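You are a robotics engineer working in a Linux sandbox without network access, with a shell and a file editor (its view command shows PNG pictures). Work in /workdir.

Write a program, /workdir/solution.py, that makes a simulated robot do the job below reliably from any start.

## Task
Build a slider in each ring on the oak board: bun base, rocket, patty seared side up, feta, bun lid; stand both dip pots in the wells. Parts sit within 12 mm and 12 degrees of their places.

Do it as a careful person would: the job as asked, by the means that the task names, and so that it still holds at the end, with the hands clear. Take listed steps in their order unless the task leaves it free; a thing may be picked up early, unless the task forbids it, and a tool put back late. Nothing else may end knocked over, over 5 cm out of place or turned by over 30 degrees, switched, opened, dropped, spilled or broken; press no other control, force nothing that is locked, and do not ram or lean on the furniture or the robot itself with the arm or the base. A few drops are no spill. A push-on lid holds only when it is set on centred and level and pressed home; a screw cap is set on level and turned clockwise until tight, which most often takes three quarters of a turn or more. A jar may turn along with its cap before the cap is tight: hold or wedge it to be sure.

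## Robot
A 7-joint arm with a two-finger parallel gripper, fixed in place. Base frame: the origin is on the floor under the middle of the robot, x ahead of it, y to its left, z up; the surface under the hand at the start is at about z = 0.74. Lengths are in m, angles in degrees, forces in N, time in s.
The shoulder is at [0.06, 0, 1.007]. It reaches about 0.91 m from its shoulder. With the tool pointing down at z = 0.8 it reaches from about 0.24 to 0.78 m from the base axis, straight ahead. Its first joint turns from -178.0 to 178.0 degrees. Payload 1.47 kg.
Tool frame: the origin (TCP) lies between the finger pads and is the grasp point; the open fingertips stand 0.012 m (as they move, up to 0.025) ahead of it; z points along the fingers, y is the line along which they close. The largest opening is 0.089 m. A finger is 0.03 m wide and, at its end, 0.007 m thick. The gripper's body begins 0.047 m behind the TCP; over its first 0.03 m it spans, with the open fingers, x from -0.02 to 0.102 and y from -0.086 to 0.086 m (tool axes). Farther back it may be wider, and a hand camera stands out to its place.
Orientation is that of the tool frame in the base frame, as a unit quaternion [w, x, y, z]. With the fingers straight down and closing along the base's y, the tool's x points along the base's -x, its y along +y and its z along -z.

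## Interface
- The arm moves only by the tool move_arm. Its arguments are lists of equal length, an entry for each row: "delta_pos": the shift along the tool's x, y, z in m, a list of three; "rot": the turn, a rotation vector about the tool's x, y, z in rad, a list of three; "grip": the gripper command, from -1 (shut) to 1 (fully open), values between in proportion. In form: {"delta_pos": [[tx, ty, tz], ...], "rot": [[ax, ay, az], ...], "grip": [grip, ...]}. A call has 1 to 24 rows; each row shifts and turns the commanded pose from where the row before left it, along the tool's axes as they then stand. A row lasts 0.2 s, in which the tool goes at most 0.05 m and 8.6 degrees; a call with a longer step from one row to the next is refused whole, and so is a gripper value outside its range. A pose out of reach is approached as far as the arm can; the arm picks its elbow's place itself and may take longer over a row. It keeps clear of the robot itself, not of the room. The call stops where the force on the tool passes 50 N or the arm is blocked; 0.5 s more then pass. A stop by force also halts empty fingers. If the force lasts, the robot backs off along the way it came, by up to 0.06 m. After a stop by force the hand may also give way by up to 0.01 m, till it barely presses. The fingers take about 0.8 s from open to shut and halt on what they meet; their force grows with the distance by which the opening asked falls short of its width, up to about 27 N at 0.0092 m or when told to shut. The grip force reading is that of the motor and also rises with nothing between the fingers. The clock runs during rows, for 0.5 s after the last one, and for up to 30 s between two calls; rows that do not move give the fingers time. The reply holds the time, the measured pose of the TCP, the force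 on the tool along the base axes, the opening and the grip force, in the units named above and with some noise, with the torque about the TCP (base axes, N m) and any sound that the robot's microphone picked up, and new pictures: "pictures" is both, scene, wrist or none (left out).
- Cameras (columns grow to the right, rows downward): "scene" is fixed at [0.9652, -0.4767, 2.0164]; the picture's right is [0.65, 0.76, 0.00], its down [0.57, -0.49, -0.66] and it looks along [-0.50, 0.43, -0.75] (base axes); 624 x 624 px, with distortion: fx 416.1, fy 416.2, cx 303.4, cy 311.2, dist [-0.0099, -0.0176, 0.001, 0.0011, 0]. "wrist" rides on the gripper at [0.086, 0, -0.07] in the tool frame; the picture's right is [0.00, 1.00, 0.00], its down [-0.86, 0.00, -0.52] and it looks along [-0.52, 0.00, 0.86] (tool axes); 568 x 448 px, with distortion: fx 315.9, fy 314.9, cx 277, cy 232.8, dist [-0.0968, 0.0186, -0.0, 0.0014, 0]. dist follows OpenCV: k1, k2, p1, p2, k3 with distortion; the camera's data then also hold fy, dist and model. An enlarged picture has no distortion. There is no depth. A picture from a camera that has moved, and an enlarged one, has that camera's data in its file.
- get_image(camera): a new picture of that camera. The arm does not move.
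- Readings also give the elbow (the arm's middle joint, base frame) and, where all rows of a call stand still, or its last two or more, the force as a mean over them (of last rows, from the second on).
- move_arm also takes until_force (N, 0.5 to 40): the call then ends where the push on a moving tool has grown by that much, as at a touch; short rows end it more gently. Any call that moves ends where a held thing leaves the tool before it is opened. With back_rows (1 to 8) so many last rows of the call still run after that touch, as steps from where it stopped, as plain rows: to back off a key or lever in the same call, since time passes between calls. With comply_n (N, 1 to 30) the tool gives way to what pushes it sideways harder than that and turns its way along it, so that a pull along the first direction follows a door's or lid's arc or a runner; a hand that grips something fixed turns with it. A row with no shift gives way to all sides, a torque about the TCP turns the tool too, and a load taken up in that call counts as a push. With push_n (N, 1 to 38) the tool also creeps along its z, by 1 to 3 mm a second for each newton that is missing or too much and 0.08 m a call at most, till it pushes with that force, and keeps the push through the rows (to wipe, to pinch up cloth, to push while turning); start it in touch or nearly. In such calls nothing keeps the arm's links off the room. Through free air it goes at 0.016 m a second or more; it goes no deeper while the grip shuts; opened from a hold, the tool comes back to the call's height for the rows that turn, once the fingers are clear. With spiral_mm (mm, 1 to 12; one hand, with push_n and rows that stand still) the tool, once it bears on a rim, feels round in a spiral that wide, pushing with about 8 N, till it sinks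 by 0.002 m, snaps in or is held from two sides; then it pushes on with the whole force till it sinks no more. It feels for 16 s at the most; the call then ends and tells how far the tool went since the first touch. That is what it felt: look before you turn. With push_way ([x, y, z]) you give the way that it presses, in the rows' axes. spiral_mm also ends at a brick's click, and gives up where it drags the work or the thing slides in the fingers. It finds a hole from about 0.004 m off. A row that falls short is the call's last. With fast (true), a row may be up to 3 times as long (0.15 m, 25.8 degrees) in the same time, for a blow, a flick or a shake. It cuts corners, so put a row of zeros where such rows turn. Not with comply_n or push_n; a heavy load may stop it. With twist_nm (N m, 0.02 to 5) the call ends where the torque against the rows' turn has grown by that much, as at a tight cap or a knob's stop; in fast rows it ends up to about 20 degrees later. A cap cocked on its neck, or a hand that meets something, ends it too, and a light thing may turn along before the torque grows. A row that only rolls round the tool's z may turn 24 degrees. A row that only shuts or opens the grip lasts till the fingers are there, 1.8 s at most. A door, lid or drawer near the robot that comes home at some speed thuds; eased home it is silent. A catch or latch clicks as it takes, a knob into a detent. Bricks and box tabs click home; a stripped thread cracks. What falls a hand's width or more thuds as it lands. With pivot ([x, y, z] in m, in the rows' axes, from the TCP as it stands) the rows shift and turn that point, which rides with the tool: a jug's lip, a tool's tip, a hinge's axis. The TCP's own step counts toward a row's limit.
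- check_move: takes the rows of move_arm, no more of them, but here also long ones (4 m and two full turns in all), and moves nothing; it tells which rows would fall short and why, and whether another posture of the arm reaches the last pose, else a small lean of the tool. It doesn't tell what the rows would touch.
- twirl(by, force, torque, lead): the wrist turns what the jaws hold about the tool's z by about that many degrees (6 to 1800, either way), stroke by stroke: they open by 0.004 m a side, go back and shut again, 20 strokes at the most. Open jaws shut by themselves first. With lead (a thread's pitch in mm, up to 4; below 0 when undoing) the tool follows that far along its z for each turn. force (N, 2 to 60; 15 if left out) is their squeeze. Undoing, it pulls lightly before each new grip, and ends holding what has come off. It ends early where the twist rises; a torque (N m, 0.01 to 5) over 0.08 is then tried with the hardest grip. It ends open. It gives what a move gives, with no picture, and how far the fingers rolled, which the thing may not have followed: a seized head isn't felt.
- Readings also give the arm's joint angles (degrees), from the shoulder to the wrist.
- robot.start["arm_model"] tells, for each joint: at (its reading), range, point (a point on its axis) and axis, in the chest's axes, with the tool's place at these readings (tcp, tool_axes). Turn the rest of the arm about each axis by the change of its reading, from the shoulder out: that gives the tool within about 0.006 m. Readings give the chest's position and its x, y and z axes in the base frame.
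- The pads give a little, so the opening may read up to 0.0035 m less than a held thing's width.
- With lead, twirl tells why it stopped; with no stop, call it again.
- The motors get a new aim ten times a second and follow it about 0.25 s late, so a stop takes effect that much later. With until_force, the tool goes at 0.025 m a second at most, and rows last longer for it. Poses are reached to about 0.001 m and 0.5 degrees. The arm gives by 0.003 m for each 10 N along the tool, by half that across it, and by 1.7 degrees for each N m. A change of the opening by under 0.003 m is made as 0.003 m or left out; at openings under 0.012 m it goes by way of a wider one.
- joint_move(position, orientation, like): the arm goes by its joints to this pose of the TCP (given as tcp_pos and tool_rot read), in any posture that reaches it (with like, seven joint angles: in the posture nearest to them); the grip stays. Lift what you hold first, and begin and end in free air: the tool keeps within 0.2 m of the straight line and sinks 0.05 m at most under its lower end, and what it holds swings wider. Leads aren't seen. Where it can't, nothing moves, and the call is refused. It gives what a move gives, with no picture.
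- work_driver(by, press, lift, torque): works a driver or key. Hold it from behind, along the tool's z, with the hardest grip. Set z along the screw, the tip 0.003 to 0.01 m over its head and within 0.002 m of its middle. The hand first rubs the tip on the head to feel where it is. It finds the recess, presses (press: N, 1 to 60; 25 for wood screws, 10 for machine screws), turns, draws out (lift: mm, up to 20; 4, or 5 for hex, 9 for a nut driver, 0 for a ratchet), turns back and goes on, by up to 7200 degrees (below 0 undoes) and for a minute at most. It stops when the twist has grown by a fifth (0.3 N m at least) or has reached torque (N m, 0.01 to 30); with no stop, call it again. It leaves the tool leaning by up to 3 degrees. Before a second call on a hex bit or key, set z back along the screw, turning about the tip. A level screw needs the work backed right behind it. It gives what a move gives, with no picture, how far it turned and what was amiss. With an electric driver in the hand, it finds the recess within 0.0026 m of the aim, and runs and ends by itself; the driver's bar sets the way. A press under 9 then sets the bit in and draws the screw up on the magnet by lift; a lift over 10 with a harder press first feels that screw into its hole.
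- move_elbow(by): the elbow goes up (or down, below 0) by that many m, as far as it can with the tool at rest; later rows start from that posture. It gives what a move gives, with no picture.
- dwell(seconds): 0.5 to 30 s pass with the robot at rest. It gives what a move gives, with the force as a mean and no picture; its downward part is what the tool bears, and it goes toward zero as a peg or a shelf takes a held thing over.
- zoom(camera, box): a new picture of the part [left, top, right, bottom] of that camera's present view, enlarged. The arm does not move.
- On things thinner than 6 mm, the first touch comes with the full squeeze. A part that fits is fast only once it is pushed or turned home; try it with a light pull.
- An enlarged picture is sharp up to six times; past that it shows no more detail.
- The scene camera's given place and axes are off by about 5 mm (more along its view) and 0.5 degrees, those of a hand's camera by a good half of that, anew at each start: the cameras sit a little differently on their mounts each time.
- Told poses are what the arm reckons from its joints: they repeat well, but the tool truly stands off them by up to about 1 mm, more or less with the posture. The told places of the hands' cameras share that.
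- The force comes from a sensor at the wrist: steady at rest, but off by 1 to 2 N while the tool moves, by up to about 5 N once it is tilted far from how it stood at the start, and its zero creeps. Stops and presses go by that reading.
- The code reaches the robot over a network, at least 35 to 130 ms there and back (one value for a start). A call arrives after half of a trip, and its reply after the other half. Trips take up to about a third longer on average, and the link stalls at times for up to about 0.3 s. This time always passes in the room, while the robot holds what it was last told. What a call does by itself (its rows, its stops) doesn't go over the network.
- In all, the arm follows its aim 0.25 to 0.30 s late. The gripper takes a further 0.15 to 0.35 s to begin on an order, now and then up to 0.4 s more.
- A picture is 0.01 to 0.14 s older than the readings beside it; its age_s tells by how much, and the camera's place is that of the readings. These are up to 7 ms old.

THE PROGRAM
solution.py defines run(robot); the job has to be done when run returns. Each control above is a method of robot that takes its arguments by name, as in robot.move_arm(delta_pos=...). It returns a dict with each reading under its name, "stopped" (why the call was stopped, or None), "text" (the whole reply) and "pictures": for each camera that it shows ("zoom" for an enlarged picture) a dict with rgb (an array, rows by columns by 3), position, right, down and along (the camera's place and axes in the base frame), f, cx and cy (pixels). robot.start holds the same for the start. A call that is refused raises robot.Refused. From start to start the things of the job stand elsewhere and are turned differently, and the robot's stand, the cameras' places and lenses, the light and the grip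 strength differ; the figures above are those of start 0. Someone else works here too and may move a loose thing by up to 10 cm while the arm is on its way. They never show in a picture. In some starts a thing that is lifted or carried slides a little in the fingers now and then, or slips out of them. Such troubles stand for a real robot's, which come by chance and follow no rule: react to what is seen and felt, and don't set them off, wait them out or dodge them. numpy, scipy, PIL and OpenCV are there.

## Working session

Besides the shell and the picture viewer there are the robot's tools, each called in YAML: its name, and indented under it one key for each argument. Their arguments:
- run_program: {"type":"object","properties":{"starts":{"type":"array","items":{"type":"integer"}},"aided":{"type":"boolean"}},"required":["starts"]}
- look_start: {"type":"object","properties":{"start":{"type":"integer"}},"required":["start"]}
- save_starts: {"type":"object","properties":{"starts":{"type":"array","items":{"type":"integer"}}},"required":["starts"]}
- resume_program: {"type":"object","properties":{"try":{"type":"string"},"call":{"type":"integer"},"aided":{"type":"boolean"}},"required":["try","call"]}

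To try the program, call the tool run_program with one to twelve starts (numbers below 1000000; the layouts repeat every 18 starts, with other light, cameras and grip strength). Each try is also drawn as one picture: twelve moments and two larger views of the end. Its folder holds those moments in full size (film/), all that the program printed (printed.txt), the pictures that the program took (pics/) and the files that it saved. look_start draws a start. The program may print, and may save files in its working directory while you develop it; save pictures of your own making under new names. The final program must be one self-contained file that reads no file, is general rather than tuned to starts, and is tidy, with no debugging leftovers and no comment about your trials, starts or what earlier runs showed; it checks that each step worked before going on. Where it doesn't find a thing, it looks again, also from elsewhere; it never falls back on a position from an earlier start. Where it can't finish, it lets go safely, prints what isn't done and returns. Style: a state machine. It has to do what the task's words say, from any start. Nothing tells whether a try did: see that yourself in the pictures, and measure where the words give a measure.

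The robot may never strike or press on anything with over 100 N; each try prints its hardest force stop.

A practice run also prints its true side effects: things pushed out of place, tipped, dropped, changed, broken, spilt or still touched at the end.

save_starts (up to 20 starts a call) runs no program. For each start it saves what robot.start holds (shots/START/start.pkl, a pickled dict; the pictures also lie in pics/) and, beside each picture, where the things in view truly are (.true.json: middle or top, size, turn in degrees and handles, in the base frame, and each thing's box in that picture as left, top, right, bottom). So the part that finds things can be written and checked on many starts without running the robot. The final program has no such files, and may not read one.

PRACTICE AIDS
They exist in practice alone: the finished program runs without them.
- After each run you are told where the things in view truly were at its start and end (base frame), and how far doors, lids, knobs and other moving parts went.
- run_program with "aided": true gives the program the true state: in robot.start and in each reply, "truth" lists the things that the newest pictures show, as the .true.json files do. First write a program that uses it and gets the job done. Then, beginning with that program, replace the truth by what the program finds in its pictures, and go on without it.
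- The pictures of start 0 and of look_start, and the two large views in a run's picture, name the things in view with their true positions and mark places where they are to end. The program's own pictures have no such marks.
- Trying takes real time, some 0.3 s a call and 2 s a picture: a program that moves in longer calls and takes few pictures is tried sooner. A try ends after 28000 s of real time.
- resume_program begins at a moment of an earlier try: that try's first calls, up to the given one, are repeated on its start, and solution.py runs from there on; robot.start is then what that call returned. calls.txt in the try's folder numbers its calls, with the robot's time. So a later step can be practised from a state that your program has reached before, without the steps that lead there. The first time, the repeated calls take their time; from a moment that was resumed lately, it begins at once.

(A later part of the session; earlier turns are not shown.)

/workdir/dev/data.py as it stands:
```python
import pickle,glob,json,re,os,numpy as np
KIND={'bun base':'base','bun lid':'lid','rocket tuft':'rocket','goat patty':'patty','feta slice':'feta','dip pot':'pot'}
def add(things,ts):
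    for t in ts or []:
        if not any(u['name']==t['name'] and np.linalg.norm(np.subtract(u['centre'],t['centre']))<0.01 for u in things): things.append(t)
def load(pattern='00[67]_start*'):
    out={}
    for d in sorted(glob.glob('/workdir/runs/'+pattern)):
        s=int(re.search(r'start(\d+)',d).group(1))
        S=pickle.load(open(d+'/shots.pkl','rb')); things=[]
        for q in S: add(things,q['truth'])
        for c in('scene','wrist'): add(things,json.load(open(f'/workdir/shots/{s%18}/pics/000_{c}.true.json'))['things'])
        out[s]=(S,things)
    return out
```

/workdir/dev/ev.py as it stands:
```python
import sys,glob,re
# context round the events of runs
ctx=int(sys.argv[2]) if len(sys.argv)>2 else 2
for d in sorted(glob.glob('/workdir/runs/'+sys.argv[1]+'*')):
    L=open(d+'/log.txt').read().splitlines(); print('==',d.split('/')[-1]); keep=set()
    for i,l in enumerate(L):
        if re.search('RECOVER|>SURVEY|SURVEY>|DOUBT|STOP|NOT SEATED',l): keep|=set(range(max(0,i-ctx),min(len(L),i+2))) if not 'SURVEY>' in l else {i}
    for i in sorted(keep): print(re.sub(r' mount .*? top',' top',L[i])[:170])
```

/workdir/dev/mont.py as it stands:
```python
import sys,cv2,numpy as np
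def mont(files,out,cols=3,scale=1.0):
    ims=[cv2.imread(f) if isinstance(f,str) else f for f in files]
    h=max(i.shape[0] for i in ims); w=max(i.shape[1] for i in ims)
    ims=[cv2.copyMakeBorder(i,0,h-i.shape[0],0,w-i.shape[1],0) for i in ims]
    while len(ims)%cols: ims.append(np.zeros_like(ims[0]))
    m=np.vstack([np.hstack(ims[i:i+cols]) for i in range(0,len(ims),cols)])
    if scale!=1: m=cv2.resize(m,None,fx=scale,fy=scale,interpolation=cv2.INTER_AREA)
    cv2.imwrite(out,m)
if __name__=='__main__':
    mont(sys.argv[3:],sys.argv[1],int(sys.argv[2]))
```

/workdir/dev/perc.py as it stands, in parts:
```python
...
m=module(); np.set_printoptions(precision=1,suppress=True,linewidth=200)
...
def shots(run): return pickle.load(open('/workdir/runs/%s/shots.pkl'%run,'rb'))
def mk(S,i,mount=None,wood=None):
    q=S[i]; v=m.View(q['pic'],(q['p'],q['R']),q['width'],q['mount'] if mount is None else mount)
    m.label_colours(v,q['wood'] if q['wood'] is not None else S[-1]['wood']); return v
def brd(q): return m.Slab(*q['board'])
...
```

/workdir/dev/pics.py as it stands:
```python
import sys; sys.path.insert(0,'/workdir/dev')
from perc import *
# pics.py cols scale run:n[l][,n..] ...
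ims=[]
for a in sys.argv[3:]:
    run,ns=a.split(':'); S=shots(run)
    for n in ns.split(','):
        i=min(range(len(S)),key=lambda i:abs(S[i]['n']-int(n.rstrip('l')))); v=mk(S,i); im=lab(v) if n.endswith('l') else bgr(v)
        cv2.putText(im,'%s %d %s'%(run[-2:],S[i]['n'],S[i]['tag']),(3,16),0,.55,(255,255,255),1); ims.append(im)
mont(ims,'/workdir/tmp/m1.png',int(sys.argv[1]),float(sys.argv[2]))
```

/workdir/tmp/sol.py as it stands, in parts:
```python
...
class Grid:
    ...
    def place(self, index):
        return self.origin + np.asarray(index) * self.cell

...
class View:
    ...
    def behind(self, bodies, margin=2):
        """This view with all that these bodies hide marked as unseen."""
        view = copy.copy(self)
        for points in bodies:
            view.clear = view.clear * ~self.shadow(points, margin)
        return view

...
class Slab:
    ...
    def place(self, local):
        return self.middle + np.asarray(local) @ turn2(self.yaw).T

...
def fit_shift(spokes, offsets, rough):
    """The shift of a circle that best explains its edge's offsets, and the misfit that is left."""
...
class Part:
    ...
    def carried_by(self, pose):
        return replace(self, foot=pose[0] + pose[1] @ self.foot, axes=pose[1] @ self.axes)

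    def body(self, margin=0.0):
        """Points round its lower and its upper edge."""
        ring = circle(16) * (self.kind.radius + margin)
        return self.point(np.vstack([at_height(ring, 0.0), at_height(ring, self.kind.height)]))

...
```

```bash
cd /workdir; sed -n '28,200p' runs/034_start36/log.txt | grep -v "rocket\|feta" | sed 's/ mount .* top/ top/' | cut -c1-230 | head -120
```

```text
88 471s SET_DOWN>CHECK at [-0.1 -0.4 -0.7] F [0.0, -0.5, 0.6] touch
89 471s CHECK>CHOOSE true [2.  0.2 1.5] tilt 0/0 seen [1.1 1.1]
91 476s APPROACH>GRIP err [0.9 0.6 1.5] tilt 0/0 cost 1.1 lean 0 op 74 J [-28.  -6.  -1. 147.  -0.  40.  60.]
98 486s GRIP>CARRY ask 43.0 w 46.8 gf 8.3 calls 7 hold [ 0.6  0.  25.9]
99 492s CARRY>AIM gf 8.1 J [-11.  22.  14. 117.  -8.  42.  26.]
100 492s AIM>SET_DOWN true [0.8 0.5 1.5] tilt 0/1 seen 2.0 fit 0.68
103 499s SET_DOWN>CHECK at [ 1.1  0.2 -0.6] F [0.2, -0.4, 0.4] touch
104 499s CHECK>CHOOSE true [2.  0.5 1.5] tilt 0/0 seen [0.7 1.2]
106 503s APPROACH>GRIP err [-0.7  1.9  1.5] tilt 0/0 cost 3.3 lean 20 op 74 J [-23.  53.   8.  67.  -9.  41.   4.]
113 513s GRIP>CARRY ask 43.0 w 46.4 gf 8.1 calls 7 hold [-9.5 -0.  27.6]
114 519s CARRY>AIM gf 8.1 J [ 18.  21. -23. 123. -20.  31.  82.]
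115 519s AIM>SET_DOWN true [-1.4  1.2  1.8] tilt 0/2 seen 1.4 fit 0.66
118 524s SET_DOWN>CHECK at [-0.5 -0.2  6. ] F [0.0, -0.1, 0.6] touch
119 524s CHECK>CHOOSE true [-0.8  0.4  6.5] tilt 0/0 seen [-1.7 -0.6]
119 524s CHOOSE>APPROACH patty at [755.1 122.7 756.5] -> None
121 532s APPROACH>GRIP err [ 1.9 -1.6  1.5] tilt 180/180 cost 109.7 lean 180 op 76 J [  8.  60.   5.  47.  -5.  73. -18.]
136 550s GRIP>CARRY ask 44.0 w 45.4 gf 2.8 calls 15 hold [0.2 0.  6.4]
137 553s CARRY>SET_DOWN gf 2.7 J [ 10.  59.   6.  58.  -6.  63. -17.]
140 560s SET_DOWN>CHECK at [-0.4  0.2 -0.1] F [0.5, -0.1, -0.3] touch
140 560s CHECK>SURVEY 
171 599s CHOOSE>APPROACH patty at [735.  164.2 756.5] -> None
174 624s APPROACH>GRIP err [-4.5 -2.2  1.5] tilt 180/180 cost 40.7 lean 110 op 76 J [ 149.  -84. -118.   53.    7.   72. -103.]
176 628s GRIP>RECOVER ask 76.0 w 76.0 gf 0.0 calls 2
177 629s RECOVER>SURVEY 
203 663s CHOOSE>APPROACH patty at [735.  164.  756.5] -> None
206 688s APPROACH>GRIP err [-4.9 -2.6  1.5] tilt 180/180 cost 40.6 lean 110 op 76 J [ 149.  -84. -118.   55.    7.   70. -103.]
  STOP 210 move_arm stopped in row 1: the held thing left the tool; the commanded pose is now the measured one [0.8, -0.7, -0.3]
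225 713s GRIP>CARRY ask 44.0 w 44.6 gf 2.6 calls 19 hold [-6.4 -0.  15.8]
225 713s CARRY>RECOVER gf 2.6 J [ 152.  -89. -120.   49.    6.   71. -107.]
225 713s RECOVER>CARRY 
228 729s CARRY>SET_DOWN gf 2.5 J [ 106.  -63. -148.   65.   14.   78.   61.]
231 735s SET_DOWN>CHECK at [ 0.1 -0.8  2.4] F [0.7, -0.6, 0.2] touch
231 735s CHECK>SURVEY 
262 773s CHOOSE>APPROACH patty at [ 501.7 -308.2  746.5] -> ring 1
264 794s APPROACH>GRIP err [ 0.8 -0.3  1.5] tilt 0/0 cost 0.0 lean 0 op 76 J [-20.  22. -17. 110.   9.  48.  -6.]
287 822s GRIP>RECOVER ask 49.0 w 49.3 gf 0.1 calls 23
288 823s RECOVER>SURVEY 
315 856s CHOOSE>APPROACH patty at [ 577.2 -245.1  746.5] -> ring 1
317 870s APPROACH>GRIP err [ 0.5 -0.8  1.5] tilt 0/0 cost 0.0 lean 0 op 76 J [-15.  28. -12. 101.   7.  51.  -5.]
  STOP 321 move_arm stopped in row 1: the held thing left the tool; the commanded pose is now the measured one [0.4, -0.4, -0.3]
335 894s GRIP>CARRY ask 44.0 w 44.3 gf 2.6 calls 18 hold [ 0.6 -0.  24.5]
336 900s CARRY>AIM gf 2.2 J [ 12.  22.   0. 113.  -0.  45.  20.]
337 900s AIM>SET_DOWN true [-0.1 -0.   2.1] tilt 0/0 seen 0.2 fit 0.78
340 908s SET_DOWN>CHECK at [ 1.4 -0.8 -0.5] F [0.2, -0.4, 0.1] touch
341 908s CHECK>CHOOSE true [1.  0.  1.5] tilt 0/0 seen [1.  0.7]
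341 908s CHOOSE>APPROACH patty at [ 326.1 -300.   738.5] -> ring 2
343 913s APPROACH>GRIP err [2.  0.3 1.5] tilt 0/0 cost 0.6 lean 0 op 76 J [-19.  -0. -29. 142.  -0.  39. -20.]
354 928s GRIP>CARRY ask 45.0 w 46.1 gf 2.8 calls 11 hold [-0.1 -0.  25.5]
356 936s CARRY>AIM gf 3.3 J [  6.  20.  -4. 116.   2.  44.  19.]
357 936s AIM>SET_DOWN true [2.1 0.3 1.7] tilt 0/0 seen 1.0 fit 0.68
360 944s SET_DOWN>CHECK at [ 0.3 -0.6 -0.8] F [0.3, -0.5, 0.2] touch
361 944s CHECK>CHOOSE true [ 2.3 -0.4  1.5] tilt 0/0 seen [ 0.8 -0.4]
361 944s CHOOSE>APPROACH patty at [ 518.6 -401.9  746.5] -> ring 3
363 948s APPROACH>GRIP err [ 0.6 -0.1  1.5] tilt 0/0 cost 0.0 lean 0 op 76 J [-27.  36. -18.  90.  12.  56.  -8.]
370 958s GRIP>CARRY ask 46.0 w 46.4 gf 1.6 calls 7 hold [ 0.2  0.  25.4]
371 964s CARRY>AIM gf 2.4 J [  2.  21. -10. 115.   5.  44.  16.]
372 964s AIM>SET_DOWN true [-0.4  0.4  1.4] tilt 0/0 seen -0.4 fit 0.63
375 971s SET_DOWN>CHECK at [-0.5  0.3  5.4] F [0.8, -0.4, -0.5] touch
376 971s CHECK>CHOOSE true [-1.2  0.3  6.5] tilt 0/0 seen [-4.4  0.9]
378 975s APPROACH>GRIP err [1.5 0.7 1. ] tilt 0/0 cost 0.0 lean 0 op 68 J [-20.  16. -24. 120.   9.  45.  -7.]
385 984s GRIP>CARRY ask 42.1 w 43.6 gf 3.1 calls 7 hold [-0.8  0.  26.3]
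387 993s CARRY>AIM gf 3.5 J [ 12.  20.   0. 113.  -0.  47.  20.]
388 993s AIM>SET_DOWN true [0.8 0.3 2. ] tilt 0/1 seen -0.5 fit 0.48
391 1000s SET_DOWN>CHECK at [ 0.1  0.4 -0.6] F [0.3, -0.5, -0.1] touch
392 1000s CHECK>CHOOSE true [1.9 1.1 1. ] tilt 0/0 seen [0.9 0.8]
394 1005s APPROACH>GRIP err [0.6 0.2 1. ] tilt 0/0 cost 0.0 lean 0 op 68 J [-29.  54. -13.  59.  11.  69.  -5.]
404 1018s GRIP>CARRY ask 42.1 w 43.2 gf 2.7 calls 10 hold [ 0.5  0.  25.3]
406 1026s CARRY>AIM gf 3.0 J [  6.  19.  -4. 115.   2.  46.  19.]
407 1026s AIM>SET_DOWN true [0.3 0.2 1.1] tilt 0/0 seen -0.7 fit 0.37
410 1033s SET_DOWN>CHECK at [ 0.1 -0.7 -0.6] F [0.0, -0.6, 0.5] touch
411 1033s CHECK>CHOOSE true [1.  0.2 1. ] tilt 0/0 seen [ 0.  -0.3]
413 1038s APPROACH>GRIP err [ 1.2 -0.3  1. ] tilt 0/0 cost 0.1 lean 0 op 68 J [-30.  16. -27. 122.  11.  44. -38.]
420 1048s GRIP>CARRY ask 42.1 w 43.6 gf 3.7 calls 7 hold [-0.   0.  25.3]
422 1056s CARRY>AIM gf 4.0 J [ -2.  20.  -7. 114.   3.  47.   7.]
423 1056s AIM>SET_DOWN true [0.7 0.8 1.2] tilt 0/0 seen -0.5 fit 0.48
426 1062s SET_DOWN>CHECK at [ 0.5 -0.7  4.6] F [-0.1, -0.3, 0.2] touch
427 1062s CHECK>CHOOSE true [2.1 0.5 7. ] tilt 0/0 seen [-2.1 -0. ]
427 1062s CHOOSE>APPROACH bun lid at [697.2  43.2 760.5] -> None
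429 1067s APPROACH>SURVEY 
459 1102s SURVEY>CHOOSE {'bun lid': 3, 'dip pot': 2} top 756.5 seats [4, 4, 4, 0, 0] TUMBLED bun lid [695.2  44.2 749.5] tilt 180 TRULY {('bun lid', (0.584, -0.072, 0.769), 180), ('bun base', (0.697, 0.045, 0.748), 180)} board err
459 1102s CHOOSE>APPROACH bun lid at [695.2  44.2 760.5] -> None
461 1121s APPROACH>SURVEY 
487 1153s SURVEY>CHOOSE {'bun lid': 3, 'dip pot': 2} top 756.5 seats [4, 4, 4, 0, 0] TUMBLED bun lid [697.6  43.2 749.5] tilt 180 TRULY {('bun lid', (0.584, -0.072, 0.769), 180), ('bun base', (0.697, 0.045, 0.748), 180)} board err
487 1153s CHOOSE>APPROACH bun lid at [522.1 375.1 746.5] -> ring 3
489 1168s APPROACH>GRIP err [ 0.5 -0.6  1.5] tilt 0/0 cost 0.0 lean 0 op 78 J [28. 32. 14. 95. -9. 54.  6.]
  STOP 493 move_arm stopped in row 1: the held thing left the tool; the commanded pose is now the measured one [-0.1, -0.5, -0.2]
497 1179s GRIP>CARRY ask 47.5 w 47.9 gf 2.1 calls 8 hold [-0.4  0.  25.1]
499 1190s CARRY>AIM gf 1.6 J [ -4.  18.  -4. 112.   2.  50. -21.]
500 1190s AIM>SET_DOWN true [ 0.6 -0.2  1. ] tilt 0/1 seen 0.9 fit 0.74
503 1197s SET_DOWN>CHECK at [ 0.6 -0.1  4.8] F [-0.3, -0.5, 0.3] touch
504 1197s CHECK>CHOOSE true [ 1.1 -0.4  6.5] tilt 0/0 seen [-2.8 -0.1]
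504 1197s CHOOSE>APPROACH bun lid at [334.9 427.8 738.5] -> ring 2
506 1202s APPROACH>GRIP err [ 0.4 -1.1  1.5] tilt 0/0 cost 0.0 lean 0 op 78 J [ 33.  19.  26. 118. -12.  45.  -2.]
513 1213s GRIP>CARRY ask 47.5 w 48.2 gf 1.3 calls 7 hold [-0.5  0.  25.3]
515 1221s CARRY>AIM gf 2.0 J [ -1.  17.   4. 114.  -2.  49. -19.]
516 1221s AIM>SET_DOWN true [0.3 0.7 1.7] tilt 0/1 seen 2.2 fit 0.75
519 1229s SET_DOWN>CHECK at [-0.2  0.4 -1. ] F [-0.3, -0.2, 0.1] touch
520 1229s CHECK>CHOOSE true [0.4 0.8 0.5] tilt 0/0 seen [0.7 0.8]
520 1229s CHOOSE>APPROACH bun lid at [697.6  43.2 760.5] -> None
522 1234s APPROACH>SURVEY 
552 1270s SURVEY>CHOOSE {'dip pot': 2, 'bun lid': 1} top 756.5 seats [4, 5, 5, 0, 0] TUMBLED bun lid [694.9  43.1 749.5] tilt 180 TRULY {('bun lid', (0.584, -0.072, 0.769), 180), ('bun base', (0.697, 0.045, 0.748), 180)} board err
552 1270s CHOOSE>APPROACH bun lid at [694.9  43.1 760.5] -> None
554 1285s APPROACH>GRIP err n/a cost 100.0 lean 180 op 78 J [ 4. 40.  0. 82. -0. 58.  0.]
561 1295s GRIP>CARRY ask 47.5 w 49.0 gf 1.7 calls 7 hold [-0.1 -0.   3.1]
562 1298s CARRY>SET_DOWN gf 1.9 J [ 3. 55.  0. 65. -0. 60.  0.]
565 1304s SET_DOWN>CHECK at [ 0.5 -0.  -0.2] F [-0.1, -0.1, -0.1] touch
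565 1304s CHECK>SURVEY 
591 1337s SURVEY>CHOOSE {'dip pot': 2, 'bun lid': 1} top 756.5 seats [4, 5, 5, 0, 0] TUMBLED bun lid [748.3  35.8 749.5] tilt 180 TRULY {('bun lid', (0.584, -0.072, 0.769), 180), ('bun base', (0.748, 0.037, 0.748), 180)} board err
591 1337s CHOOSE>APPROACH bun lid at [748.3  35.8 760.5] -> None
593 1354s APPROACH>GRIP err n/a cost 33.2 lean 110 op 78 J [ 127.  -80. -114.   78.    7.   50. -102.]
600 1364s GRIP>CARRY ask 47.5 w 47.9 gf 1.5 calls 7 hold [-3.1  0.  13.9]
602 1373s CARRY>SET_DOWN gf 2.0 J [ 172.  -75. -149.   24.  -19.   93.   52.]
606 1383s SET_DOWN>CHECK at [ 0.3 -0.2  0.8] F [-0.4, -0.2, 0.6] touch
606 1383s CHECK>SURVEY 
637 1422s SURVEY>CHOOSE {'dip pot': 2, 'bun lid': 1} top 756.5 seats [4, 5, 5, 0, 0] TUMBLED bun lid [736.8  12.2 749.5] tilt 180 TRULY {('bun lid', (0.584, -0.072, 0.769), 180)} board err [-1.1  0.4] 0.2
637 1422s CHOOSE>APPROACH bun lid at [736.8  12.2 760.5] -> None
639 1440s APPROACH>GRIP err n/a cost 33.8 lean 110 op 78 J [ 131.  -82. -116.   63.    5.   67. -103.]
646 1450s GRIP>CARRY ask 47.5 w 47.9 gf 2.5 calls 7 hold [ 0.5 -0.  13.5]
648 1458s CARRY>SET_DOWN gf 2.2 J [ 174.  -68. -135.   63.  -87.   91.  -54.]
651 1465s SET_DOWN>CHECK at [-0.6  0.3  1.7] F [-0.6, 0.0, -0.3] touch
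```

View /workdir/runs/034_start36/film.png

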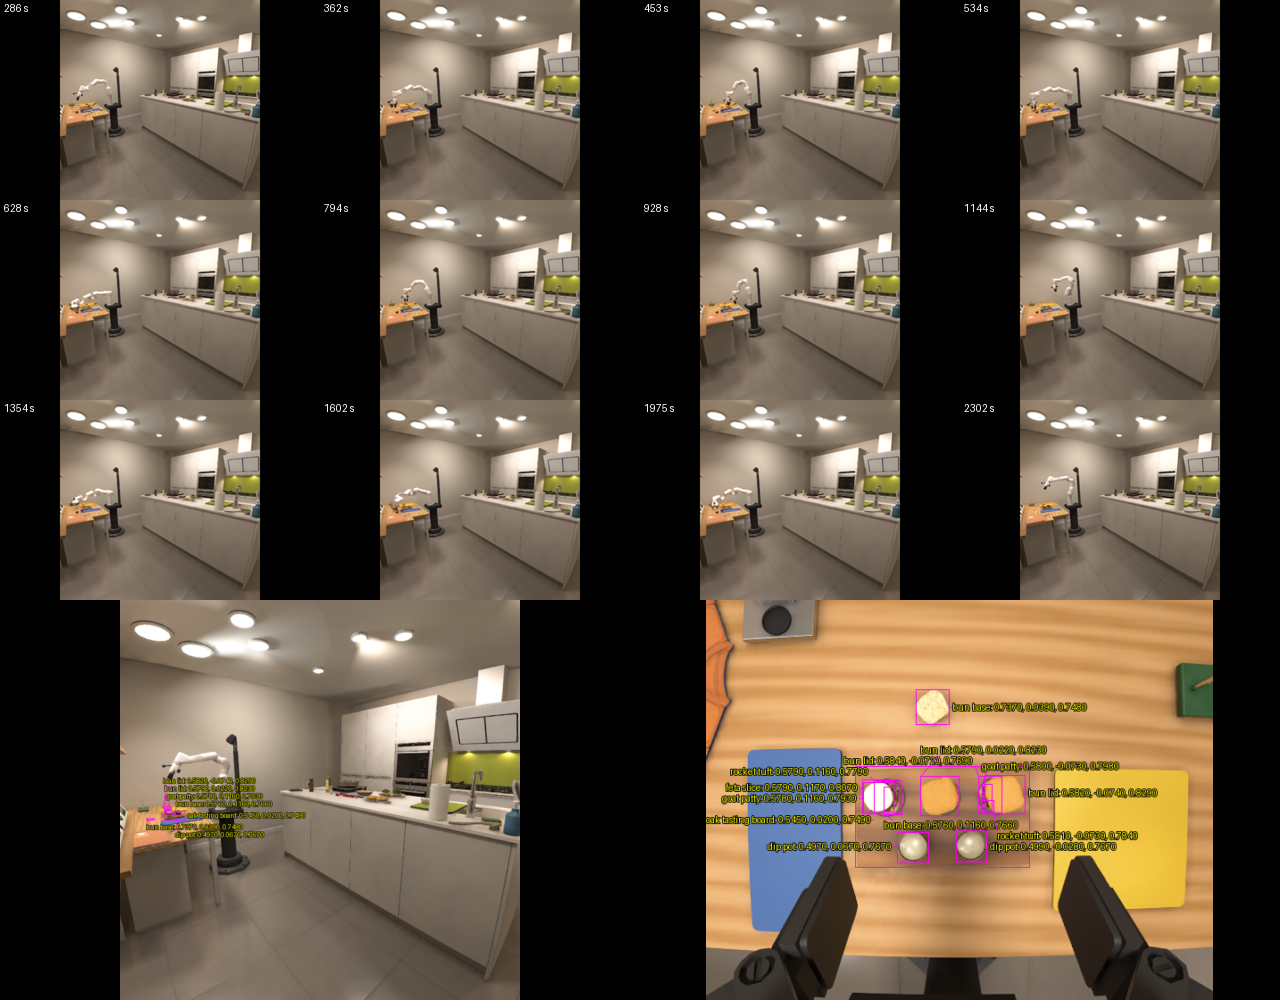

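run_program:
  starts: [54,55,56,57,58,59]
  aided: true

```text
start 54: the program ran to its end; ended at 944 s after 548 calls; force stops 0; side effects: none; picture: runs/035_start54/film.png
truly, at the start (base frame, m): oak tasting board middle [0.545, 0.02, 0.749], turned -89.0 degrees; bun base middle [0.334, 0.337, 0.756], turned 170.0 degrees; bun base middle [0.422, 0.347, 0.756], turned -83.0 degrees; bun base middle [0.503, 0.459, 0.748], turned -90.0 degrees; rocket tuft middle [0.384, -0.185, 0.753], turned -33.0 degrees; rocket tuft middle [0.467, -0.217, 0.753], turned -23.0 degrees; rocket tuft middle [0.781, -0.234, 0.745], turned -130.0 degrees; goat patty middle [0.327, -0.301, 0.749], turned -64.0 degrees; goat patty middle [0.502, -0.31, 0.757], turned -163.0 degrees; goat patty middle [0.693, -0.186, 0.749], turned 19.0 degrees; feta slice middle [0.423, -0.34, 0.753], turned 79.0 degrees; feta slice middle [0.33, -0.406, 0.745], turned 66.0 degrees; feta slice middle [0.615, -0.408, 0.753], turned 63.0 degrees; bun lid middle [0.368, 0.247, 0.759], turned 170.0 degrees; bun lid middle [0.336, 0.427, 0.751], turned -28.0 degrees; bun lid middle [0.523, 0.373, 0.759], turned -138.0 degrees
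truly, at the end (base frame, m): oak tasting board middle [0.545, 0.02, 0.749], turned -89.0 degrees; bun base middle [0.581, -0.075, 0.766], turned -117.0 degrees; bun base middle [0.576, 0.115, 0.766], turned -114.0 degrees; rocket tuft middle [0.578, 0.115, 0.779], turned -2.0 degrees; goat patty middle [0.582, -0.074, 0.793], turned -63.0 degrees; goat patty middle [0.578, 0.115, 0.793], turned 28.0 degrees; bun lid middle [0.583, -0.074, 0.823], turned 146.0 degrees; bun lid middle [0.578, 0.115, 0.823], turned -63.0 degrees; bun lid middle [0.581, 0.021, 0.823], turned 157.0 degrees; dip pot middle [0.498, -0.028, 0.767], turned -118.0 degrees; dip pot middle [0.497, 0.067, 0.767], turned -166.0 degrees
All three sliders and both pots are in place.
t 944 calls 548 ['72:AIM>CARRY(bun base)', '77:CHOOSE>SURVEY(bun base)', '113:AIM>CARRY(bun base)', '118:CHOOSE>SURVEY(bun base)', '164:GRIP>RECOVER(bun base)', '165:RECOVER>SURVEY(bun base)', '237:AIM>CARRY(rocket)', '242:CHOOSE>SURVEY(rocket)', '386:CARRY>RECOVER(feta)', '389:RECOVER>SURVEY(feta)']

start 55: the program ran to its end; ended at 841 s after 479 calls; force stops 0; side effects: none; picture: runs/035_start55/film.png
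truly, at the start (base frame, m): oak tasting board middle [0.456, 0.154, 0.749], turned 170.0 degrees; bun base middle [0.249, 0.405, 0.756], turned 0.0 degrees; bun base middle [0.214, 0.489, 0.753], turned -27.0 degrees; bun base middle [0.44, 0.434, 0.756], turned -176.0 degrees; rocket tuft middle [0.279, -0.087, 0.753], turned 43.0 degrees; rocket tuft middle [0.395, -0.099, 0.753], turned -95.0 degrees; rocket tuft middle [0.488, -0.123, 0.753], turned -176.0 degrees; goat patty middle [0.316, -0.21, 0.757], turned 150.0 degrees; goat patty middle [0.45, -0.195, 0.757], turned 80.0 degrees; goat patty middle [0.63, -0.146, 0.749], turned -34.0 degrees; feta slice middle [0.316, -0.297, 0.753], turned -150.0 degrees; feta slice middle [0.228, -0.211, 0.745], turned 51.0 degrees; feta slice middle [0.488, -0.297, 0.753], turned -56.0 degrees; bun lid middle [0.3, 0.56, 0.751], turned -99.0 degrees; bun lid middle [0.354, 0.347, 0.759], turned -143.0 degrees; bun lid middle [0.44, 0.347, 0.759], turned -96.0 degrees
truly, at the end (base frame, m): oak tasting board middle [0.456, 0.154, 0.749], turned 170.0 degrees; bun base middle [0.45, 0.12, 0.766], turned -29.0 degrees; bun base middle [0.356, 0.135, 0.766], turned -124.0 degrees; bun base middle [0.543, 0.102, 0.766], turned 167.0 degrees; rocket tuft middle [0.451, 0.12, 0.779], turned 132.0 degrees; rocket tuft middle [0.543, 0.103, 0.779], turned -85.0 degrees; rocket tuft middle [0.355, 0.135, 0.779], turned -175.0 degrees; goat patty middle [0.542, 0.104, 0.793], turned -174.0 degrees; goat patty middle [0.449, 0.12, 0.793], turned 102.0 degrees; goat patty middle [0.358, 0.137, 0.793], turned -14.0 degrees; feta slice middle [0.358, 0.136, 0.807], turned -16.0 degrees; bun lid middle [0.357, 0.137, 0.823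], turned -120.0 degrees; bun lid middle [0.451, 0.12, 0.823], turned -158.0 degrees; bun lid middle [0.544, 0.104, 0.823], turned -103.0 degrees; dip pot middle [0.51, 0.192, 0.767], turned 72.0 degrees; dip pot middle [0.417, 0.208, 0.767], turned 180.0 degrees
All three sliders and both pots are in place.
t 841 calls 479 ['183:CARRY>RECOVER(patty)', '188:CHOOSE>SURVEY(patty)', '304:CARRY>RECOVER(bun lid)', '307:RECOVER>SURVEY(bun lid)', '391:APPROACH>SURVEY(dip pot)']

start 56: the program ran to its end; ended at 661 s after 356 calls; force stops 0; side effects: none; picture: runs/035_start56/film.png
truly, at the start (base frame, m): oak tasting board middle [0.584, 0.071, 0.749], turned -99.0 degrees; bun base middle [0.393, 0.425, 0.756], turned 45.0 degrees; bun base middle [0.476, 0.462, 0.748], turned -85.0 degrees; bun base middle [0.587, 0.463, 0.748], turned -117.0 degrees; rocket tuft middle [0.385, -0.17, 0.745], turned -123.0 degrees; rocket tuft middle [0.429, -0.084, 0.745], turned 72.0 degrees; rocket tuft middle [0.658, -0.14, 0.753], turned 14.0 degrees; goat patty middle [0.467, -0.244, 0.757], turned 110.0 degrees; goat patty middle [0.552, -0.26, 0.757], turned -163.0 degrees; goat patty middle [0.749, -0.156, 0.749], turned -101.0 degrees; feta slice middle [0.395, -0.351, 0.745], turned 151.0 degrees; feta slice middle [0.552, -0.347, 0.753], turned -103.0 degrees; feta slice middle [0.669, -0.324, 0.753], turned -178.0 degrees; bun lid middle [0.416, 0.298, 0.759], turned 171.0 degrees; bun lid middle [0.502, 0.3, 0.759], turned -142.0 degrees; bun lid middle [0.582, 0.34, 0.759], turned -91.0 degrees
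truly, at the end (base frame, m): oak tasting board middle [0.584, 0.071, 0.749], turned -99.0 degrees; bun base middle [0.619, 0.065, 0.766], turned 19.0 degrees; bun base middle [0.633, 0.159, 0.766], turned -137.0 degrees; bun base middle [0.604, -0.029, 0.766], turned 168.0 degrees; rocket tuft middle [0.632, 0.159, 0.779], turned 51.0 degrees; goat patty middle [0.602, -0.029, 0.793], turned 117.0 degrees; goat patty middle [0.618, 0.063, 0.793], turned -149.0 degrees; goat patty middle [0.634, 0.159, 0.793], turned -83.0 degrees; bun lid middle [0.619, 0.065, 0.823], turned 159.0 degrees; bun lid middle [0.635, 0.16, 0.823], turned -141.0 degrees; bun lid middle [0.605, -0.028, 0.823], turned -107.0 degrees; dip pot middle [0.531, 0.03, 0.767], turned -162.0 degrees; dip pot middle [0.545, 0.126, 0.767], turned -46.0 degrees
All three sliders and both pots are in place.
t 661 calls 356 ['235:GRIP>RECOVER(bun lid)', '236:RECOVER>SURVEY(bun lid)']

start 57: the program ran to its end; ended at 938 s after 522 calls; force stops 0; side effects: none; picture: runs/035_start57/film.png
truly, at the start (base frame, m): oak tasting board middle [0.449, 0.01, 0.749], turned -89.0 degrees; bun base middle [0.217, 0.347, 0.754], turned 105.0 degrees; bun base middle [0.415, 0.451, 0.748], turned 175.0 degrees; bun base middle [0.44, 0.334, 0.756], turned -176.0 degrees; rocket tuft middle [0.251, -0.175, 0.749], turned -29.0 degrees; rocket tuft middle [0.395, -0.209, 0.753], turned 71.0 degrees; rocket tuft middle [0.671, -0.142, 0.745], turned -10.0 degrees; goat patty middle [0.262, -0.296, 0.754], turned 27.0 degrees; goat patty middle [0.475, -0.375, 0.757], turned 167.0 degrees; goat patty middle [0.496, -0.211, 0.757], turned -101.0 degrees; feta slice middle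 [0.226, -0.398, 0.745], turned -156.0 degrees; feta slice middle [0.402, -0.397, 0.753], turned -103.0 degrees; feta slice middle [0.548, -0.403, 0.75], turned -100.0 degrees; bun lid middle [0.301, 0.403, 0.755], turned -179.0 degrees; bun lid middle [0.353, 0.326, 0.759], turned -61.0 degrees; bun lid middle [0.44, 0.247, 0.759], turned -96.0 degrees
truly, at the end (base frame, m): oak tasting board middle [0.449, 0.01, 0.749], turned -89.0 degrees; bun base middle [0.485, 0.011, 0.766], turned -53.0 degrees; bun base middle [0.483, 0.105, 0.766], turned 157.0 degrees; bun base middle [0.488, -0.084, 0.766], turned 151.0 degrees; rocket tuft middle [0.483, 0.106, 0.779], turned 98.0 degrees; rocket tuft middle [0.489, -0.084, 0.779], turned -7.0 degrees; goat patty middle [0.486, 0.011, 0.793], turned 178.0 degrees; goat patty middle [0.488, -0.084, 0.793], turned 178.0 degrees; goat patty middle [0.481, 0.106, 0.793], turned -81.0 degrees; bun lid middle [0.481, 0.105, 0.823], turned 127.0 degrees; bun lid middle [0.484, 0.011, 0.823], turned -87.0 degrees; bun lid middle [0.489, -0.084, 0.823], turned -121.0 degrees; dip pot middle [0.404, -0.038, 0.767], turned 119.0 degrees; dip pot middle [0.401, 0.056, 0.767], turned 153.0 degrees
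truly, parts that move: brown carton left bottom flap turns from 90 (shut) to 0 (open) degrees: 0 at the start, 0 to 0 on the way, 0 at the end; brown carton left wall turns from 90 (shut) to 0 (open) degrees: 2 at the start, 2 to 2 on the way, 2 at the end
All three sliders and both pots are in place.
t 938 calls 522 ['119:CARRY>RECOVER(rocket)', '122:RECOVER>SURVEY(rocket)', '267:CARRY>RECOVER(feta)', '270:RECOVER>SURVEY(feta)', '307:CARRY>RECOVER(feta)', '310:RECOVER>SURVEY(feta)', '467:CARRY>RECOVER(dip pot)', '470:RECOVER>SURVEY(dip pot)']

start 58: the program ran to its end; ended at 800 s after 454 calls; force stops 0; side effects: none; picture: runs/035_start58/film.png
truly, at the start (base frame, m): oak tasting board middle [0.597, -0.09, 0.749], turned -90.0 degrees; bun base middle [0.507, 0.224, 0.756], turned -178.0 degrees; bun base middle [0.415, 0.35, 0.748], turned 87.0 degrees; bun base middle [0.59, 0.233, 0.756], turned -176.0 degrees; rocket tuft middle [0.497, -0.295, 0.753], turned 127.0 degrees; rocket tuft middle [0.388, -0.3, 0.745], turned 118.0 degrees; rocket tuft middle [0.759, -0.35, 0.745], turned 25.0 degrees; goat patty middle [0.392, -0.398, 0.749], turned -160.0 degrees; goat patty middle [0.541, -0.378, 0.757], turned 116.0 degrees; goat patty middle [0.67, -0.314, 0.757], turned -41.0 degrees; feta slice middle [0.427, -0.475, 0.753], turned -24.0 degrees; feta slice middle [0.552, -0.497, 0.753], turned -103.0 degrees; feta slice middle [0.638, -0.497, 0.753], turned -56.0 degrees; bun lid middle [0.369, 0.151, 0.757], turned -39.0 degrees; bun lid middle [0.504, 0.147, 0.759], turned -143.0 degrees; bun lid middle [0.59, 0.347, 0.751], turned 103.0 degrees
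truly, at the end (base frame, m): oak tasting board middle [0.597, -0.09, 0.749], turned -90.0 degrees; bun base middle [0.631, -0.091, 0.766], turned 146.0 degrees; bun base middle [0.633, 0.005, 0.766], turned 65.0 degrees; bun base middle [0.632, -0.185, 0.766], turned 164.0 degrees; rocket tuft middle [0.632, 0.006, 0.779], turned 150.0 degrees; rocket tuft middle [0.634, -0.091, 0.779], turned 123.0 degrees; rocket tuft middle [0.632, -0.185, 0.779], turned -37.0 degrees; goat patty middle [0.631, -0.185, 0.793], turned -168.0 degrees; goat patty middle [0.632, -0.089, 0.793], turned 126.0 degrees; goat patty middle [0.634, 0.005, 0.793], turned -4.0 degrees; feta slice middle [0.633, -0.09, 0.807], turned -86.0 degrees; feta slice middle [0.633, 0.006, 0.807], turned -54.0 degrees; bun lid middle [0.632, -0.087, 0.823], turned 97.0 degrees; bun lid middle [0.632, -0.185, 0.823], turned -162.0 degrees; bun lid middle [0.633, 0.006, 0.823], turned 92.0 degrees; dip pot middle [0.55, -0.042, 0.767], turned 72.0 degrees
All three sliders and both pots are in place.
t 800 calls 454 ['131:AIM>CARRY(rocket)', '136:CHOOSE>SURVEY(rocket)', '189:CARRY>RECOVER(patty)', '192:RECOVER>SURVEY(patty)']

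start 59: the program ran to its end; ended at 610 s after 324 calls; force stops 0; side effects: none; picture: runs/035_start59/film.png
truly, at the start (base frame, m): oak tasting board middle [0.497, 0.06, 0.749], turned -90.0 degrees; bun base middle [0.293, 0.377, 0.756], turned 30.0 degrees; bun base middle [0.389, 0.348, 0.756], turned -90.0 degrees; bun base middle [0.49, 0.383, 0.756], turned -176.0 degrees; rocket tuft middle [0.362, -0.137, 0.753], turned -48.0 degrees; rocket tuft middle [0.452, -0.173, 0.753], turned 137.0 degrees; rocket tuft middle [0.538, -0.173, 0.753], turned -176.0 degrees; goat patty middle [0.645, -0.142, 0.749], turned 131.0 degrees; bun lid middle [0.318, 0.297, 0.759], turned 170.0 degrees; bun lid middle [0.335, 0.496, 0.751], turned 122.0 degrees; bun lid middle [0.49, 0.297, 0.759], turned -96.0 degrees; dip pot middle [0.672, 0.383, 0.758], turned 17.0 degrees; dip pot middle [0.583, 0.325, 0.766], turned -154.0 degrees; bun board middle [0.447, 0.34, 0.744], turned -90.0 degrees
truly, at the end (base frame, m): oak tasting board middle [0.497, 0.06, 0.749], turned -90.0 degrees; bun base middle [0.532, 0.153, 0.766], turned 10.0 degrees; bun base middle [0.531, 0.059, 0.766], turned 168.0 degrees; rocket tuft middle [0.531, 0.155, 0.779], turned -25.0 degrees; rocket tuft middle [0.531, 0.06, 0.779], turned 150.0 degrees; goat patty middle [0.53, 0.155, 0.793], turned 143.0 degrees; bun lid middle [0.535, 0.06, 0.823], turned 149.0 degrees; bun lid middle [0.533, 0.154, 0.823], turned 99.0 degrees; bun lid middle [0.533, -0.036, 0.823], turned -119.0 degrees; dip pot middle [0.451, 0.108, 0.767], turned -50.0 degrees; dip pot middle [0.451, 0.012, 0.767], turned -164.0 degrees
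truly, parts that move: brown carton back bottom flap turns from 90 (shut) to 0 (open) degrees: 0 at the start, 0 to 0 on the way, 0 at the end; brown carton left bottom flap turns from 90 (shut) to 0 (open) degrees: 0 at the start, 0 to 0 on the way, 0 at the end; brown carton left wall turns from 90 (shut) to 0 (open) degrees: 2 at the start, 2 to 2 on the way, 2 at the end
All three sliders and both pots are in place.
t 610 calls 324 []
```

```bash
cd /workdir; python3 dev/ev.py 035 1 | grep -v "^[0-9]* [0-9]*s RECOVER>SURVEY" | cut -c1-150
```

```text
== 035_start54
28 51s SURVEY>CHOOSE {'bun lid': 3, 'bun base': 3, 'patty': 3, 'feta': 3, 'dip pot': 2, 'rocket': 3} top 757.8 seats [0, 0, 0, 0, 0] board err [ 0.5 -
71 143s CARRY>AIM gf 1.9 J [  0.  26.  13. 114.  -8.  42. -14.]
72 143s AIM>CARRY true [-1.2  0.8  0.4] tilt 0/1 seen 0.6 fit 0.62 BOARD DOUBT
73 147s CARRY>SET_DOWN gf 1.6 J [ 15.  31.  13. 106. -10.  44.   7.]
77 154s CHECK>CHOOSE 
77 154s CHOOSE>SURVEY 
102 181s SURVEY>CHOOSE {'feta': 3, 'patty': 3, 'bun base': 1, 'dip pot': 2, 'bun lid': 3, 'rocket': 3} top 757.8 seats [0, 1, 1, 0, 0] board err [ 0.5
112 207s CARRY>AIM gf 1.4 J [  7.  25.   6. 114.  -4.  42.  -8.]
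113 207s AIM>CARRY true [-2.6  0.7 -0.4] tilt 0/0 seen -0.2 fit 0.66 BOARD DOUBT
114 211s CARRY>SET_DOWN gf 1.0 J [ 18.  31.   9. 106.  -6.  44.   4.]
118 218s CHECK>CHOOSE 
118 218s CHOOSE>SURVEY 
139 242s SURVEY>CHOOSE {'bun lid': 3, 'feta': 3, 'patty': 3, 'dip pot': 2, 'bun base': 1, 'rocket': 3} top 757.8 seats [0, 1, 1, 0, 0] board err [ 0.5
141 253s APPROACH>GRIP err [-2.6  1.8  0.2] tilt 0/0 cost 0.0 lean 0 op 78 J [ 18.  25.  10. 105.  -6.  50.   4.]
164 280s GRIP>RECOVER ask 51.0 w 50.8 gf 0.0 calls 23
196 319s SURVEY>CHOOSE {'patty': 3, 'feta': 3, 'bun lid': 3, 'bun base': 1, 'dip pot': 2, 'rocket': 3} top 757.8 seats [0, 1, 1, 0, 0] board err [ 0.5
236 403s CARRY>AIM gf 7.5 J [ -7.  22.  10. 116.  -5.  42.  24.]
237 403s AIM>CARRY true [-1.1 -0.   0.5] tilt 0/1 seen 1.5 fit 0.67 BOARD DOUBT
238 407s CARRY>SET_DOWN gf 6.7 J [-5. 48.  9. 79. -8. 54. 24.]
242 413s CHECK>CHOOSE 
242 413s CHOOSE>SURVEY 
269 446s SURVEY>CHOOSE {'feta': 3, 'patty': 3, 'bun lid': 3, 'dip pot': 2, 'rocket': 2} top 757.8 seats [2, 1, 1, 0, 0] board err [ 0.5 -1.2] 0.1
377 645s APPROACH>GRIP err [-1.5  0.6 -0.3] tilt 0/0 cost 0.1 lean 0 op 68 J [-29.  55. -14.  56.  12.  70.  -5.]
  STOP 381 move_arm stopped in row 1: the held thing left the tool; the commanded pose is now the measured one [0.1, -0.4, -0.2]
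385 657s GRIP>CARRY ask 42.1 w 43.2 gf 2.3 calls 8 hold [ 0.2  0.  25.7]
  STOP 386 move_arm stopped in row 9: the held thing left the tool; the commanded pose is now the measured one [-0.2, -1.1, -0.3]
386 660s CARRY>RECOVER gf 0.0 J [-19.  37. -13.  97.  12.  47.  -2.]
419 701s SURVEY>CHOOSE {'feta': 2, 'bun lid': 3, 'dip pot': 2} top 757.8 seats [4, 3, 3, 0, 0] board err [ 0.5 -1.2] 0.1
== 035_start55
28 55s SURVEY>CHOOSE {'patty': 3, 'bun base': 3, 'dip pot': 2, 'feta': 3, 'bun lid': 3, 'rocket': 3} top 757.8 seats [0, 0, 0, 0, 0] board err [ 0.4 -
182 335s GRIP>CARRY ask 45.0 w 44.4 gf 2.5 calls 12 hold [-0.5  0.  26.2]
  STOP 183 move_arm stopped in row 17: the held thing left the tool; the commanded pose is now the measured one [0.2, 0.2, -0.7]
183 340s CARRY>RECOVER gf 1.2 J [ 11.  16.  -9. 127.   4.  37.  15.]
183 340s RECOVER>CARRY 
184 344s CARRY>SET_DOWN gf 1.6 J [  6.  18.  -9. 128.   5.  34.   6.]
188 350s CHECK>CHOOSE 
188 350s CHOOSE>SURVEY 
218 389s SURVEY>CHOOSE {'feta': 3, 'patty': 1, 'bun lid': 3, 'dip pot': 2} top 757.8 seats [2, 3, 3, 0, 0] board err [ 0.4 -0.7] -0.3
303 545s GRIP>CARRY ask 46.5 w 47.2 gf 1.9 calls 12 hold [ 0.4  0.  25.8]
  STOP 304 move_arm stopped in row 16: the held thing left the tool; the commanded pose is now the measured one [0.4, 0.2, -0.1]
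304 550s CARRY>RECOVER gf 0.0 J [ -2.  20.  20. 111.  -9.  50. -12.]
334 589s SURVEY>CHOOSE {'dip pot': 2, 'bun lid': 3} top 757.8 seats [4, 4, 4, 0, 0] board err [ 0.4 -0.7] -0.3
351 624s APPROACH>GRIP err [1.4 1.1 0.2] tilt 0/0 cost 0.0 lean 0 op 78 J [ 19.   9.  31. 130.  -7.  43.   5.]
  STOP 355 move_arm stopped in row 1: the held thing left the tool; the commanded pose is now the measured one [0.2, 0.3, -0.2]
362 641s GRIP>CARRY ask 46.5 w 46.7 gf 1.9 calls 11 hold [-0.7  0.  25.5]
370 660s APPROACH>GRIP err [0.7 1.1 0.2] tilt 0/0 cost 0.0 lean 0 op 78 J [ 42.  39.  32.  90. -24.  58.  14.]
  STOP 374 move_arm stopped in row 1: the held thing left the tool; the commanded pose is now the measured one [-0.1, 0.4, 0.1]
382 677s GRIP>CARRY ask 46.5 w 46.7 gf 1.7 calls 12 hold [-0.3  0.  26. ]
389 693s CHOOSE>APPROACH dip pot at [579.6 356.6 746.2] -> well 2
391 697s APPROACH>SURVEY 
421 734s SURVEY>CHOOSE {'dip pot': 2} top 757.8 seats [5, 5, 5, 0, 0] board err [ 0.4 -0.7] -0.3
== 035_start56
28 55s SURVEY>CHOOSE {'patty': 3, 'feta': 3, 'dip pot': 2, 'bun base': 3, 'bun lid': 3, 'rocket': 3} top 757.8 seats [0, 0, 0, 0, 0] board err [-0.9 -
233 440s APPROACH>GRIP err [2.4 0.2 0.2] tilt 0/0 cost 0.0 lean 0 op 78 J [ 44.  20. -11. 112.   5.  48.  -3.]
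235 444s GRIP>RECOVER ask 78.0 w 78.4 gf 0.0 calls 2
266 483s SURVEY>CHOOSE {'bun lid': 3, 'dip pot': 2} top 757.8 seats [4, 4, 4, 0, 0] board err [-0.9 -0.5] 0.0
== 035_start57
28 52s SURVEY>CHOOSE {'dip pot': 2, 'patty': 3, 'bun base': 3, 'feta': 3, 'bun lid': 3, 'rocket': 3} top 758.0 seats [0, 0, 0, 0, 0] board err [ 1.2 -
46 100s APPROACH>GRIP err [ 0.1 -0.4 -0.3] tilt 13/15 cost 2.8 lean 0 op 78 J [  14.  -13.   58.  150.   -3.   33. -101.]
  STOP 56 move_arm stopped in row 1: the held thing left the tool; the commanded pose is now the measured one [0.0, 0.1, -0.1]
  STOP 61 move_arm stopped in row 1: the held thing left the tool; the commanded pose is now the measured one [0.1, -0.1, -0.1]
69 132s GRIP>CARRY ask 45.0 w 45.5 gf 2.2 calls 23 hold [ 0.1  0.  26.3]
118 231s GRIP>CARRY ask 43.0 w 46.8 gf 9.7 calls 7 hold [-8.9  0.  27.1]
  STOP 119 move_arm stopped in row 18: the held thing left the tool; the commanded pose is now the measured one [0.2, 0.4, -0.4]
119 236s CARRY>RECOVER gf 0.0 J [-24. -28.  20. 178.  -6.  30. 116.]
153 277s SURVEY>CHOOSE {'patty': 3, 'feta': 3, 'dip pot': 2, 'bun lid': 3, 'rocket': 2} top 758.0 seats [2, 1, 1, 0, 0] board err [ 1.2 -0.1] 0.5
188 353s APPROACH>GRIP err [-0.3 -0.8 -0. ] tilt 0/0 cost 0.0 lean 0 op 76 J [-13.  12. -13. 124.   5.  44.  -4.]
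  STOP 202 move_arm stopped in row 1: the held thing left the tool; the commanded pose is now the measured one [0.3, -0.3, -0.5]
210 382s GRIP>CARRY ask 43.0 w 43.9 gf 2.6 calls 22 hold [ 0.5  0.  26.7]
266 488s GRIP>CARRY ask 42.1 w 43.7 gf 3.8 calls 7 hold [-0.1  0.  25.6]
  STOP 267 move_arm stopped in row 23: the held thing left the tool; the commanded pose is now the measured one [-0.3, -0.3, -0.8]
267 494s CARRY>RECOVER gf 0.0 J [  9.  -3.  -0. 145.  -0.  38.  18.]
297 531s SURVEY>CHOOSE {'feta': 3, 'dip pot': 2, 'bun lid': 3} top 758.0 seats [3, 3, 3, 0, 0] board err [ 1.2 -0.1] 0.5
306 550s GRIP>CARRY ask 42.1 w 43.7 gf 3.2 calls 7 hold [-0.4 -0.  25. ]
  STOP 307 move_arm stopped in row 8: the held thing left the tool; the commanded pose is now the measured one [0.2, -0.4, -0.7]
307 554s CARRY>RECOVER gf 0.0 J [  2.   3.  -0. 136.   0.  40.  -0.]
341 595s SURVEY>CHOOSE {'feta': 3, 'bun lid': 3, 'dip pot': 2} top 758.0 seats [3, 3, 3, 0, 0] board err [ 1.2 -0.1] 0.5
466 848s GRIP>CARRY ask 45.0 w 49.1 gf 10.6 calls 7 hold [ 0.5  0.  41.8]
  STOP 467 move_arm stopped in row 10: the held thing left the tool; the commanded pose is now the measured one [1.0, 0.3, -0.6]
467 852s CARRY>RECOVER gf 0.2 J [  3.  20.  28. 122. -14.  41.  -0.]
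496 887s SURVEY>CHOOSE {'dip pot': 1} top 758.0 seats [5, 5, 5, 0, 1] board err [ 1.2 -0.1] 0.5
== 035_start58
28 52s SURVEY>CHOOSE {'patty': 3, 'bun base': 3, 'feta': 3, 'dip pot': 2, 'bun lid': 3, 'rocket': 3} top 757.6 seats [0, 0, 0, 0, 0] board err [-0.3  
130 242s CARRY>AIM gf 8.3 J [ 18.  34. -35. 109.   4.  31.  55.]
131 242s AIM>CARRY true [ 1.7  0.1 -0. ] tilt 0/0 seen 2.8 fit 0.60 BOARD DOUBT
132 246s CARRY>SET_DOWN gf 8.0 J [  4.  40. -35. 105.   9.  29.  52.]
136 252s CHECK>CHOOSE 
136 252s CHOOSE>SURVEY 
160 279s SURVEY>CHOOSE {'patty': 3, 'dip pot': 2, 'feta': 3, 'bun lid': 3, 'rocket': 1} top 757.6 seats [2, 2, 1, 0, 0] board err [-0.3  0.9] 0.1
188 328s GRIP>CARRY ask 45.0 w 45.2 gf 1.9 calls 11 hold [ 0.4  0.  26.4]
  STOP 189 move_arm stopped in row 9: the held thing left the tool; the commanded pose is now the measured one [0.2, 0.3, -0.4]
189 332s CARRY>RECOVER gf 0.0 J [-13.  31. -14. 104.  10.  46.  -2.]
219 368s SURVEY>CHOOSE {'patty': 3, 'dip pot': 2, 'feta': 3, 'bun lid': 3} top 757.6 seats [2, 2, 2, 0, 0] board err [-0.3  0.9] 0.1
== 035_start59
28 51s SURVEY>CHOOSE {'patty': 3, 'dip pot': 2, 'bun base': 3, 'feta': 3, 'bun lid': 3, 'rocket': 3} top 758.2 seats [0, 0, 0, 0, 0] board err [ 1.4 -
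140 266s APPROACH>GRIP err [-2.3 -1.  -0.2] tilt 0/0 cost 0.0 lean 0 op 76 J [-16.  11. -18. 126.   4.  44.  -3.]
  STOP 148 move_arm stopped in row 1: the held thing left the tool; the commanded pose is now the measured one [0.3, 0.2, 0.1]
152 283s GRIP>CARRY ask 45.0 w 45.6 gf 2.4 calls 12 hold [ 0.2  0.  25.5]
```

```bash
cd /workdir; cat > tmp/b1.py <<'E'
import sys,glob; sys.path.insert(0,'/workdir/dev')
from perc import *
KN={k.name:k for k in m.LAYERS+(m.POT,)}
def stats(v,B):
    tr=[t(v,c,B.top,.004) for t,pl in ((m.ring_line,m.RINGS),(m.well_rim,m.WELLS)) for c in B.place(pl)]
    sh,mis=m.fit_shift(*(np.concatenate(c) for c in zip(*tr)),.0005)
    k=np.cumsum([0]+[len(t[1]) for t in tr])
    return sh,mis,[(int((np.abs(mis[a:b])<.001).sum()),int(b-a)) for a,b in zip(k,k[1:])]
for d in sorted(glob.glob('/workdir/runs/035*')):
    S=shots(d.split('/')[-1])
    for i,q in enumerate(S):
        if q['tag'].startswith('AIM') or q['tag'].startswith('CHECK') and q['seat'] is not None:
            v=mk(S,i); B=brd(q)
            if q['hold']:
                h=m.Part(KN[q['hold'][0]],q['hold'][1],q['hold'][2]).carried_by((q['p'],q['R'])); v=v.behind([h.body(.003)])
            sh,mis,per=stats(v,B); g=(np.abs(mis)<.001).sum()
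            if g<max(12,len(mis)/2)*1.3: print(d[-7:],q['n'],q['tag'],q['seat'],sh*1e3,g,len(mis),per,'FAIL' if g<max(12,len(mis)/2) else '')
E
python3 tmp/b1.py; python3 dev/pics.py 2 1 035_start54:72,237 035_start58:131 2>&1 | tail -1
```

```text
start54 72 AIM bun base 0 [1.2 1. ] 27 78 [(1, 14), (4, 16), (6, 12), (16, 36), (0, 0)] FAIL
start54 113 AIM bun base 0 [1.1 1. ] 33 81 [(2, 14), (10, 20), (16, 18), (5, 29), (0, 0)] FAIL
start54 211 CHECK bun base 0 [0.9 0.9] 82 141 [(14, 33), (20, 31), (12, 13), (13, 23), (23, 41)] 
start54 237 AIM rocket 1 [ 0.9 -0.2] 55 118 [(11, 24), (11, 23), (13, 27), (10, 26), (10, 18)] FAIL
start54 280 AIM rocket 2 [ 0.  -0.3] 56 89 [(0, 0), (26, 29), (21, 22), (5, 28), (4, 10)] 
start54 284 CHECK rocket 2 [ 1.1 -0.9] 86 158 [(8, 12), (16, 35), (16, 38), (20, 42), (26, 31)] 
start54 312 AIM patty 0 [0.9 0.6] 58 98 [(10, 24), (21, 33), (0, 0), (0, 0), (27, 41)] 
start58 131 AIM rocket 2 [0.2 0.6] 9 14 [(0, 0), (3, 7), (6, 7), (0, 0), (0, 0)] FAIL
start59 134 AIM patty 0 [0.7 0.7] 59 95 [(9, 22), (25, 39), (0, 0), (0, 0), (25, 34)] 
```

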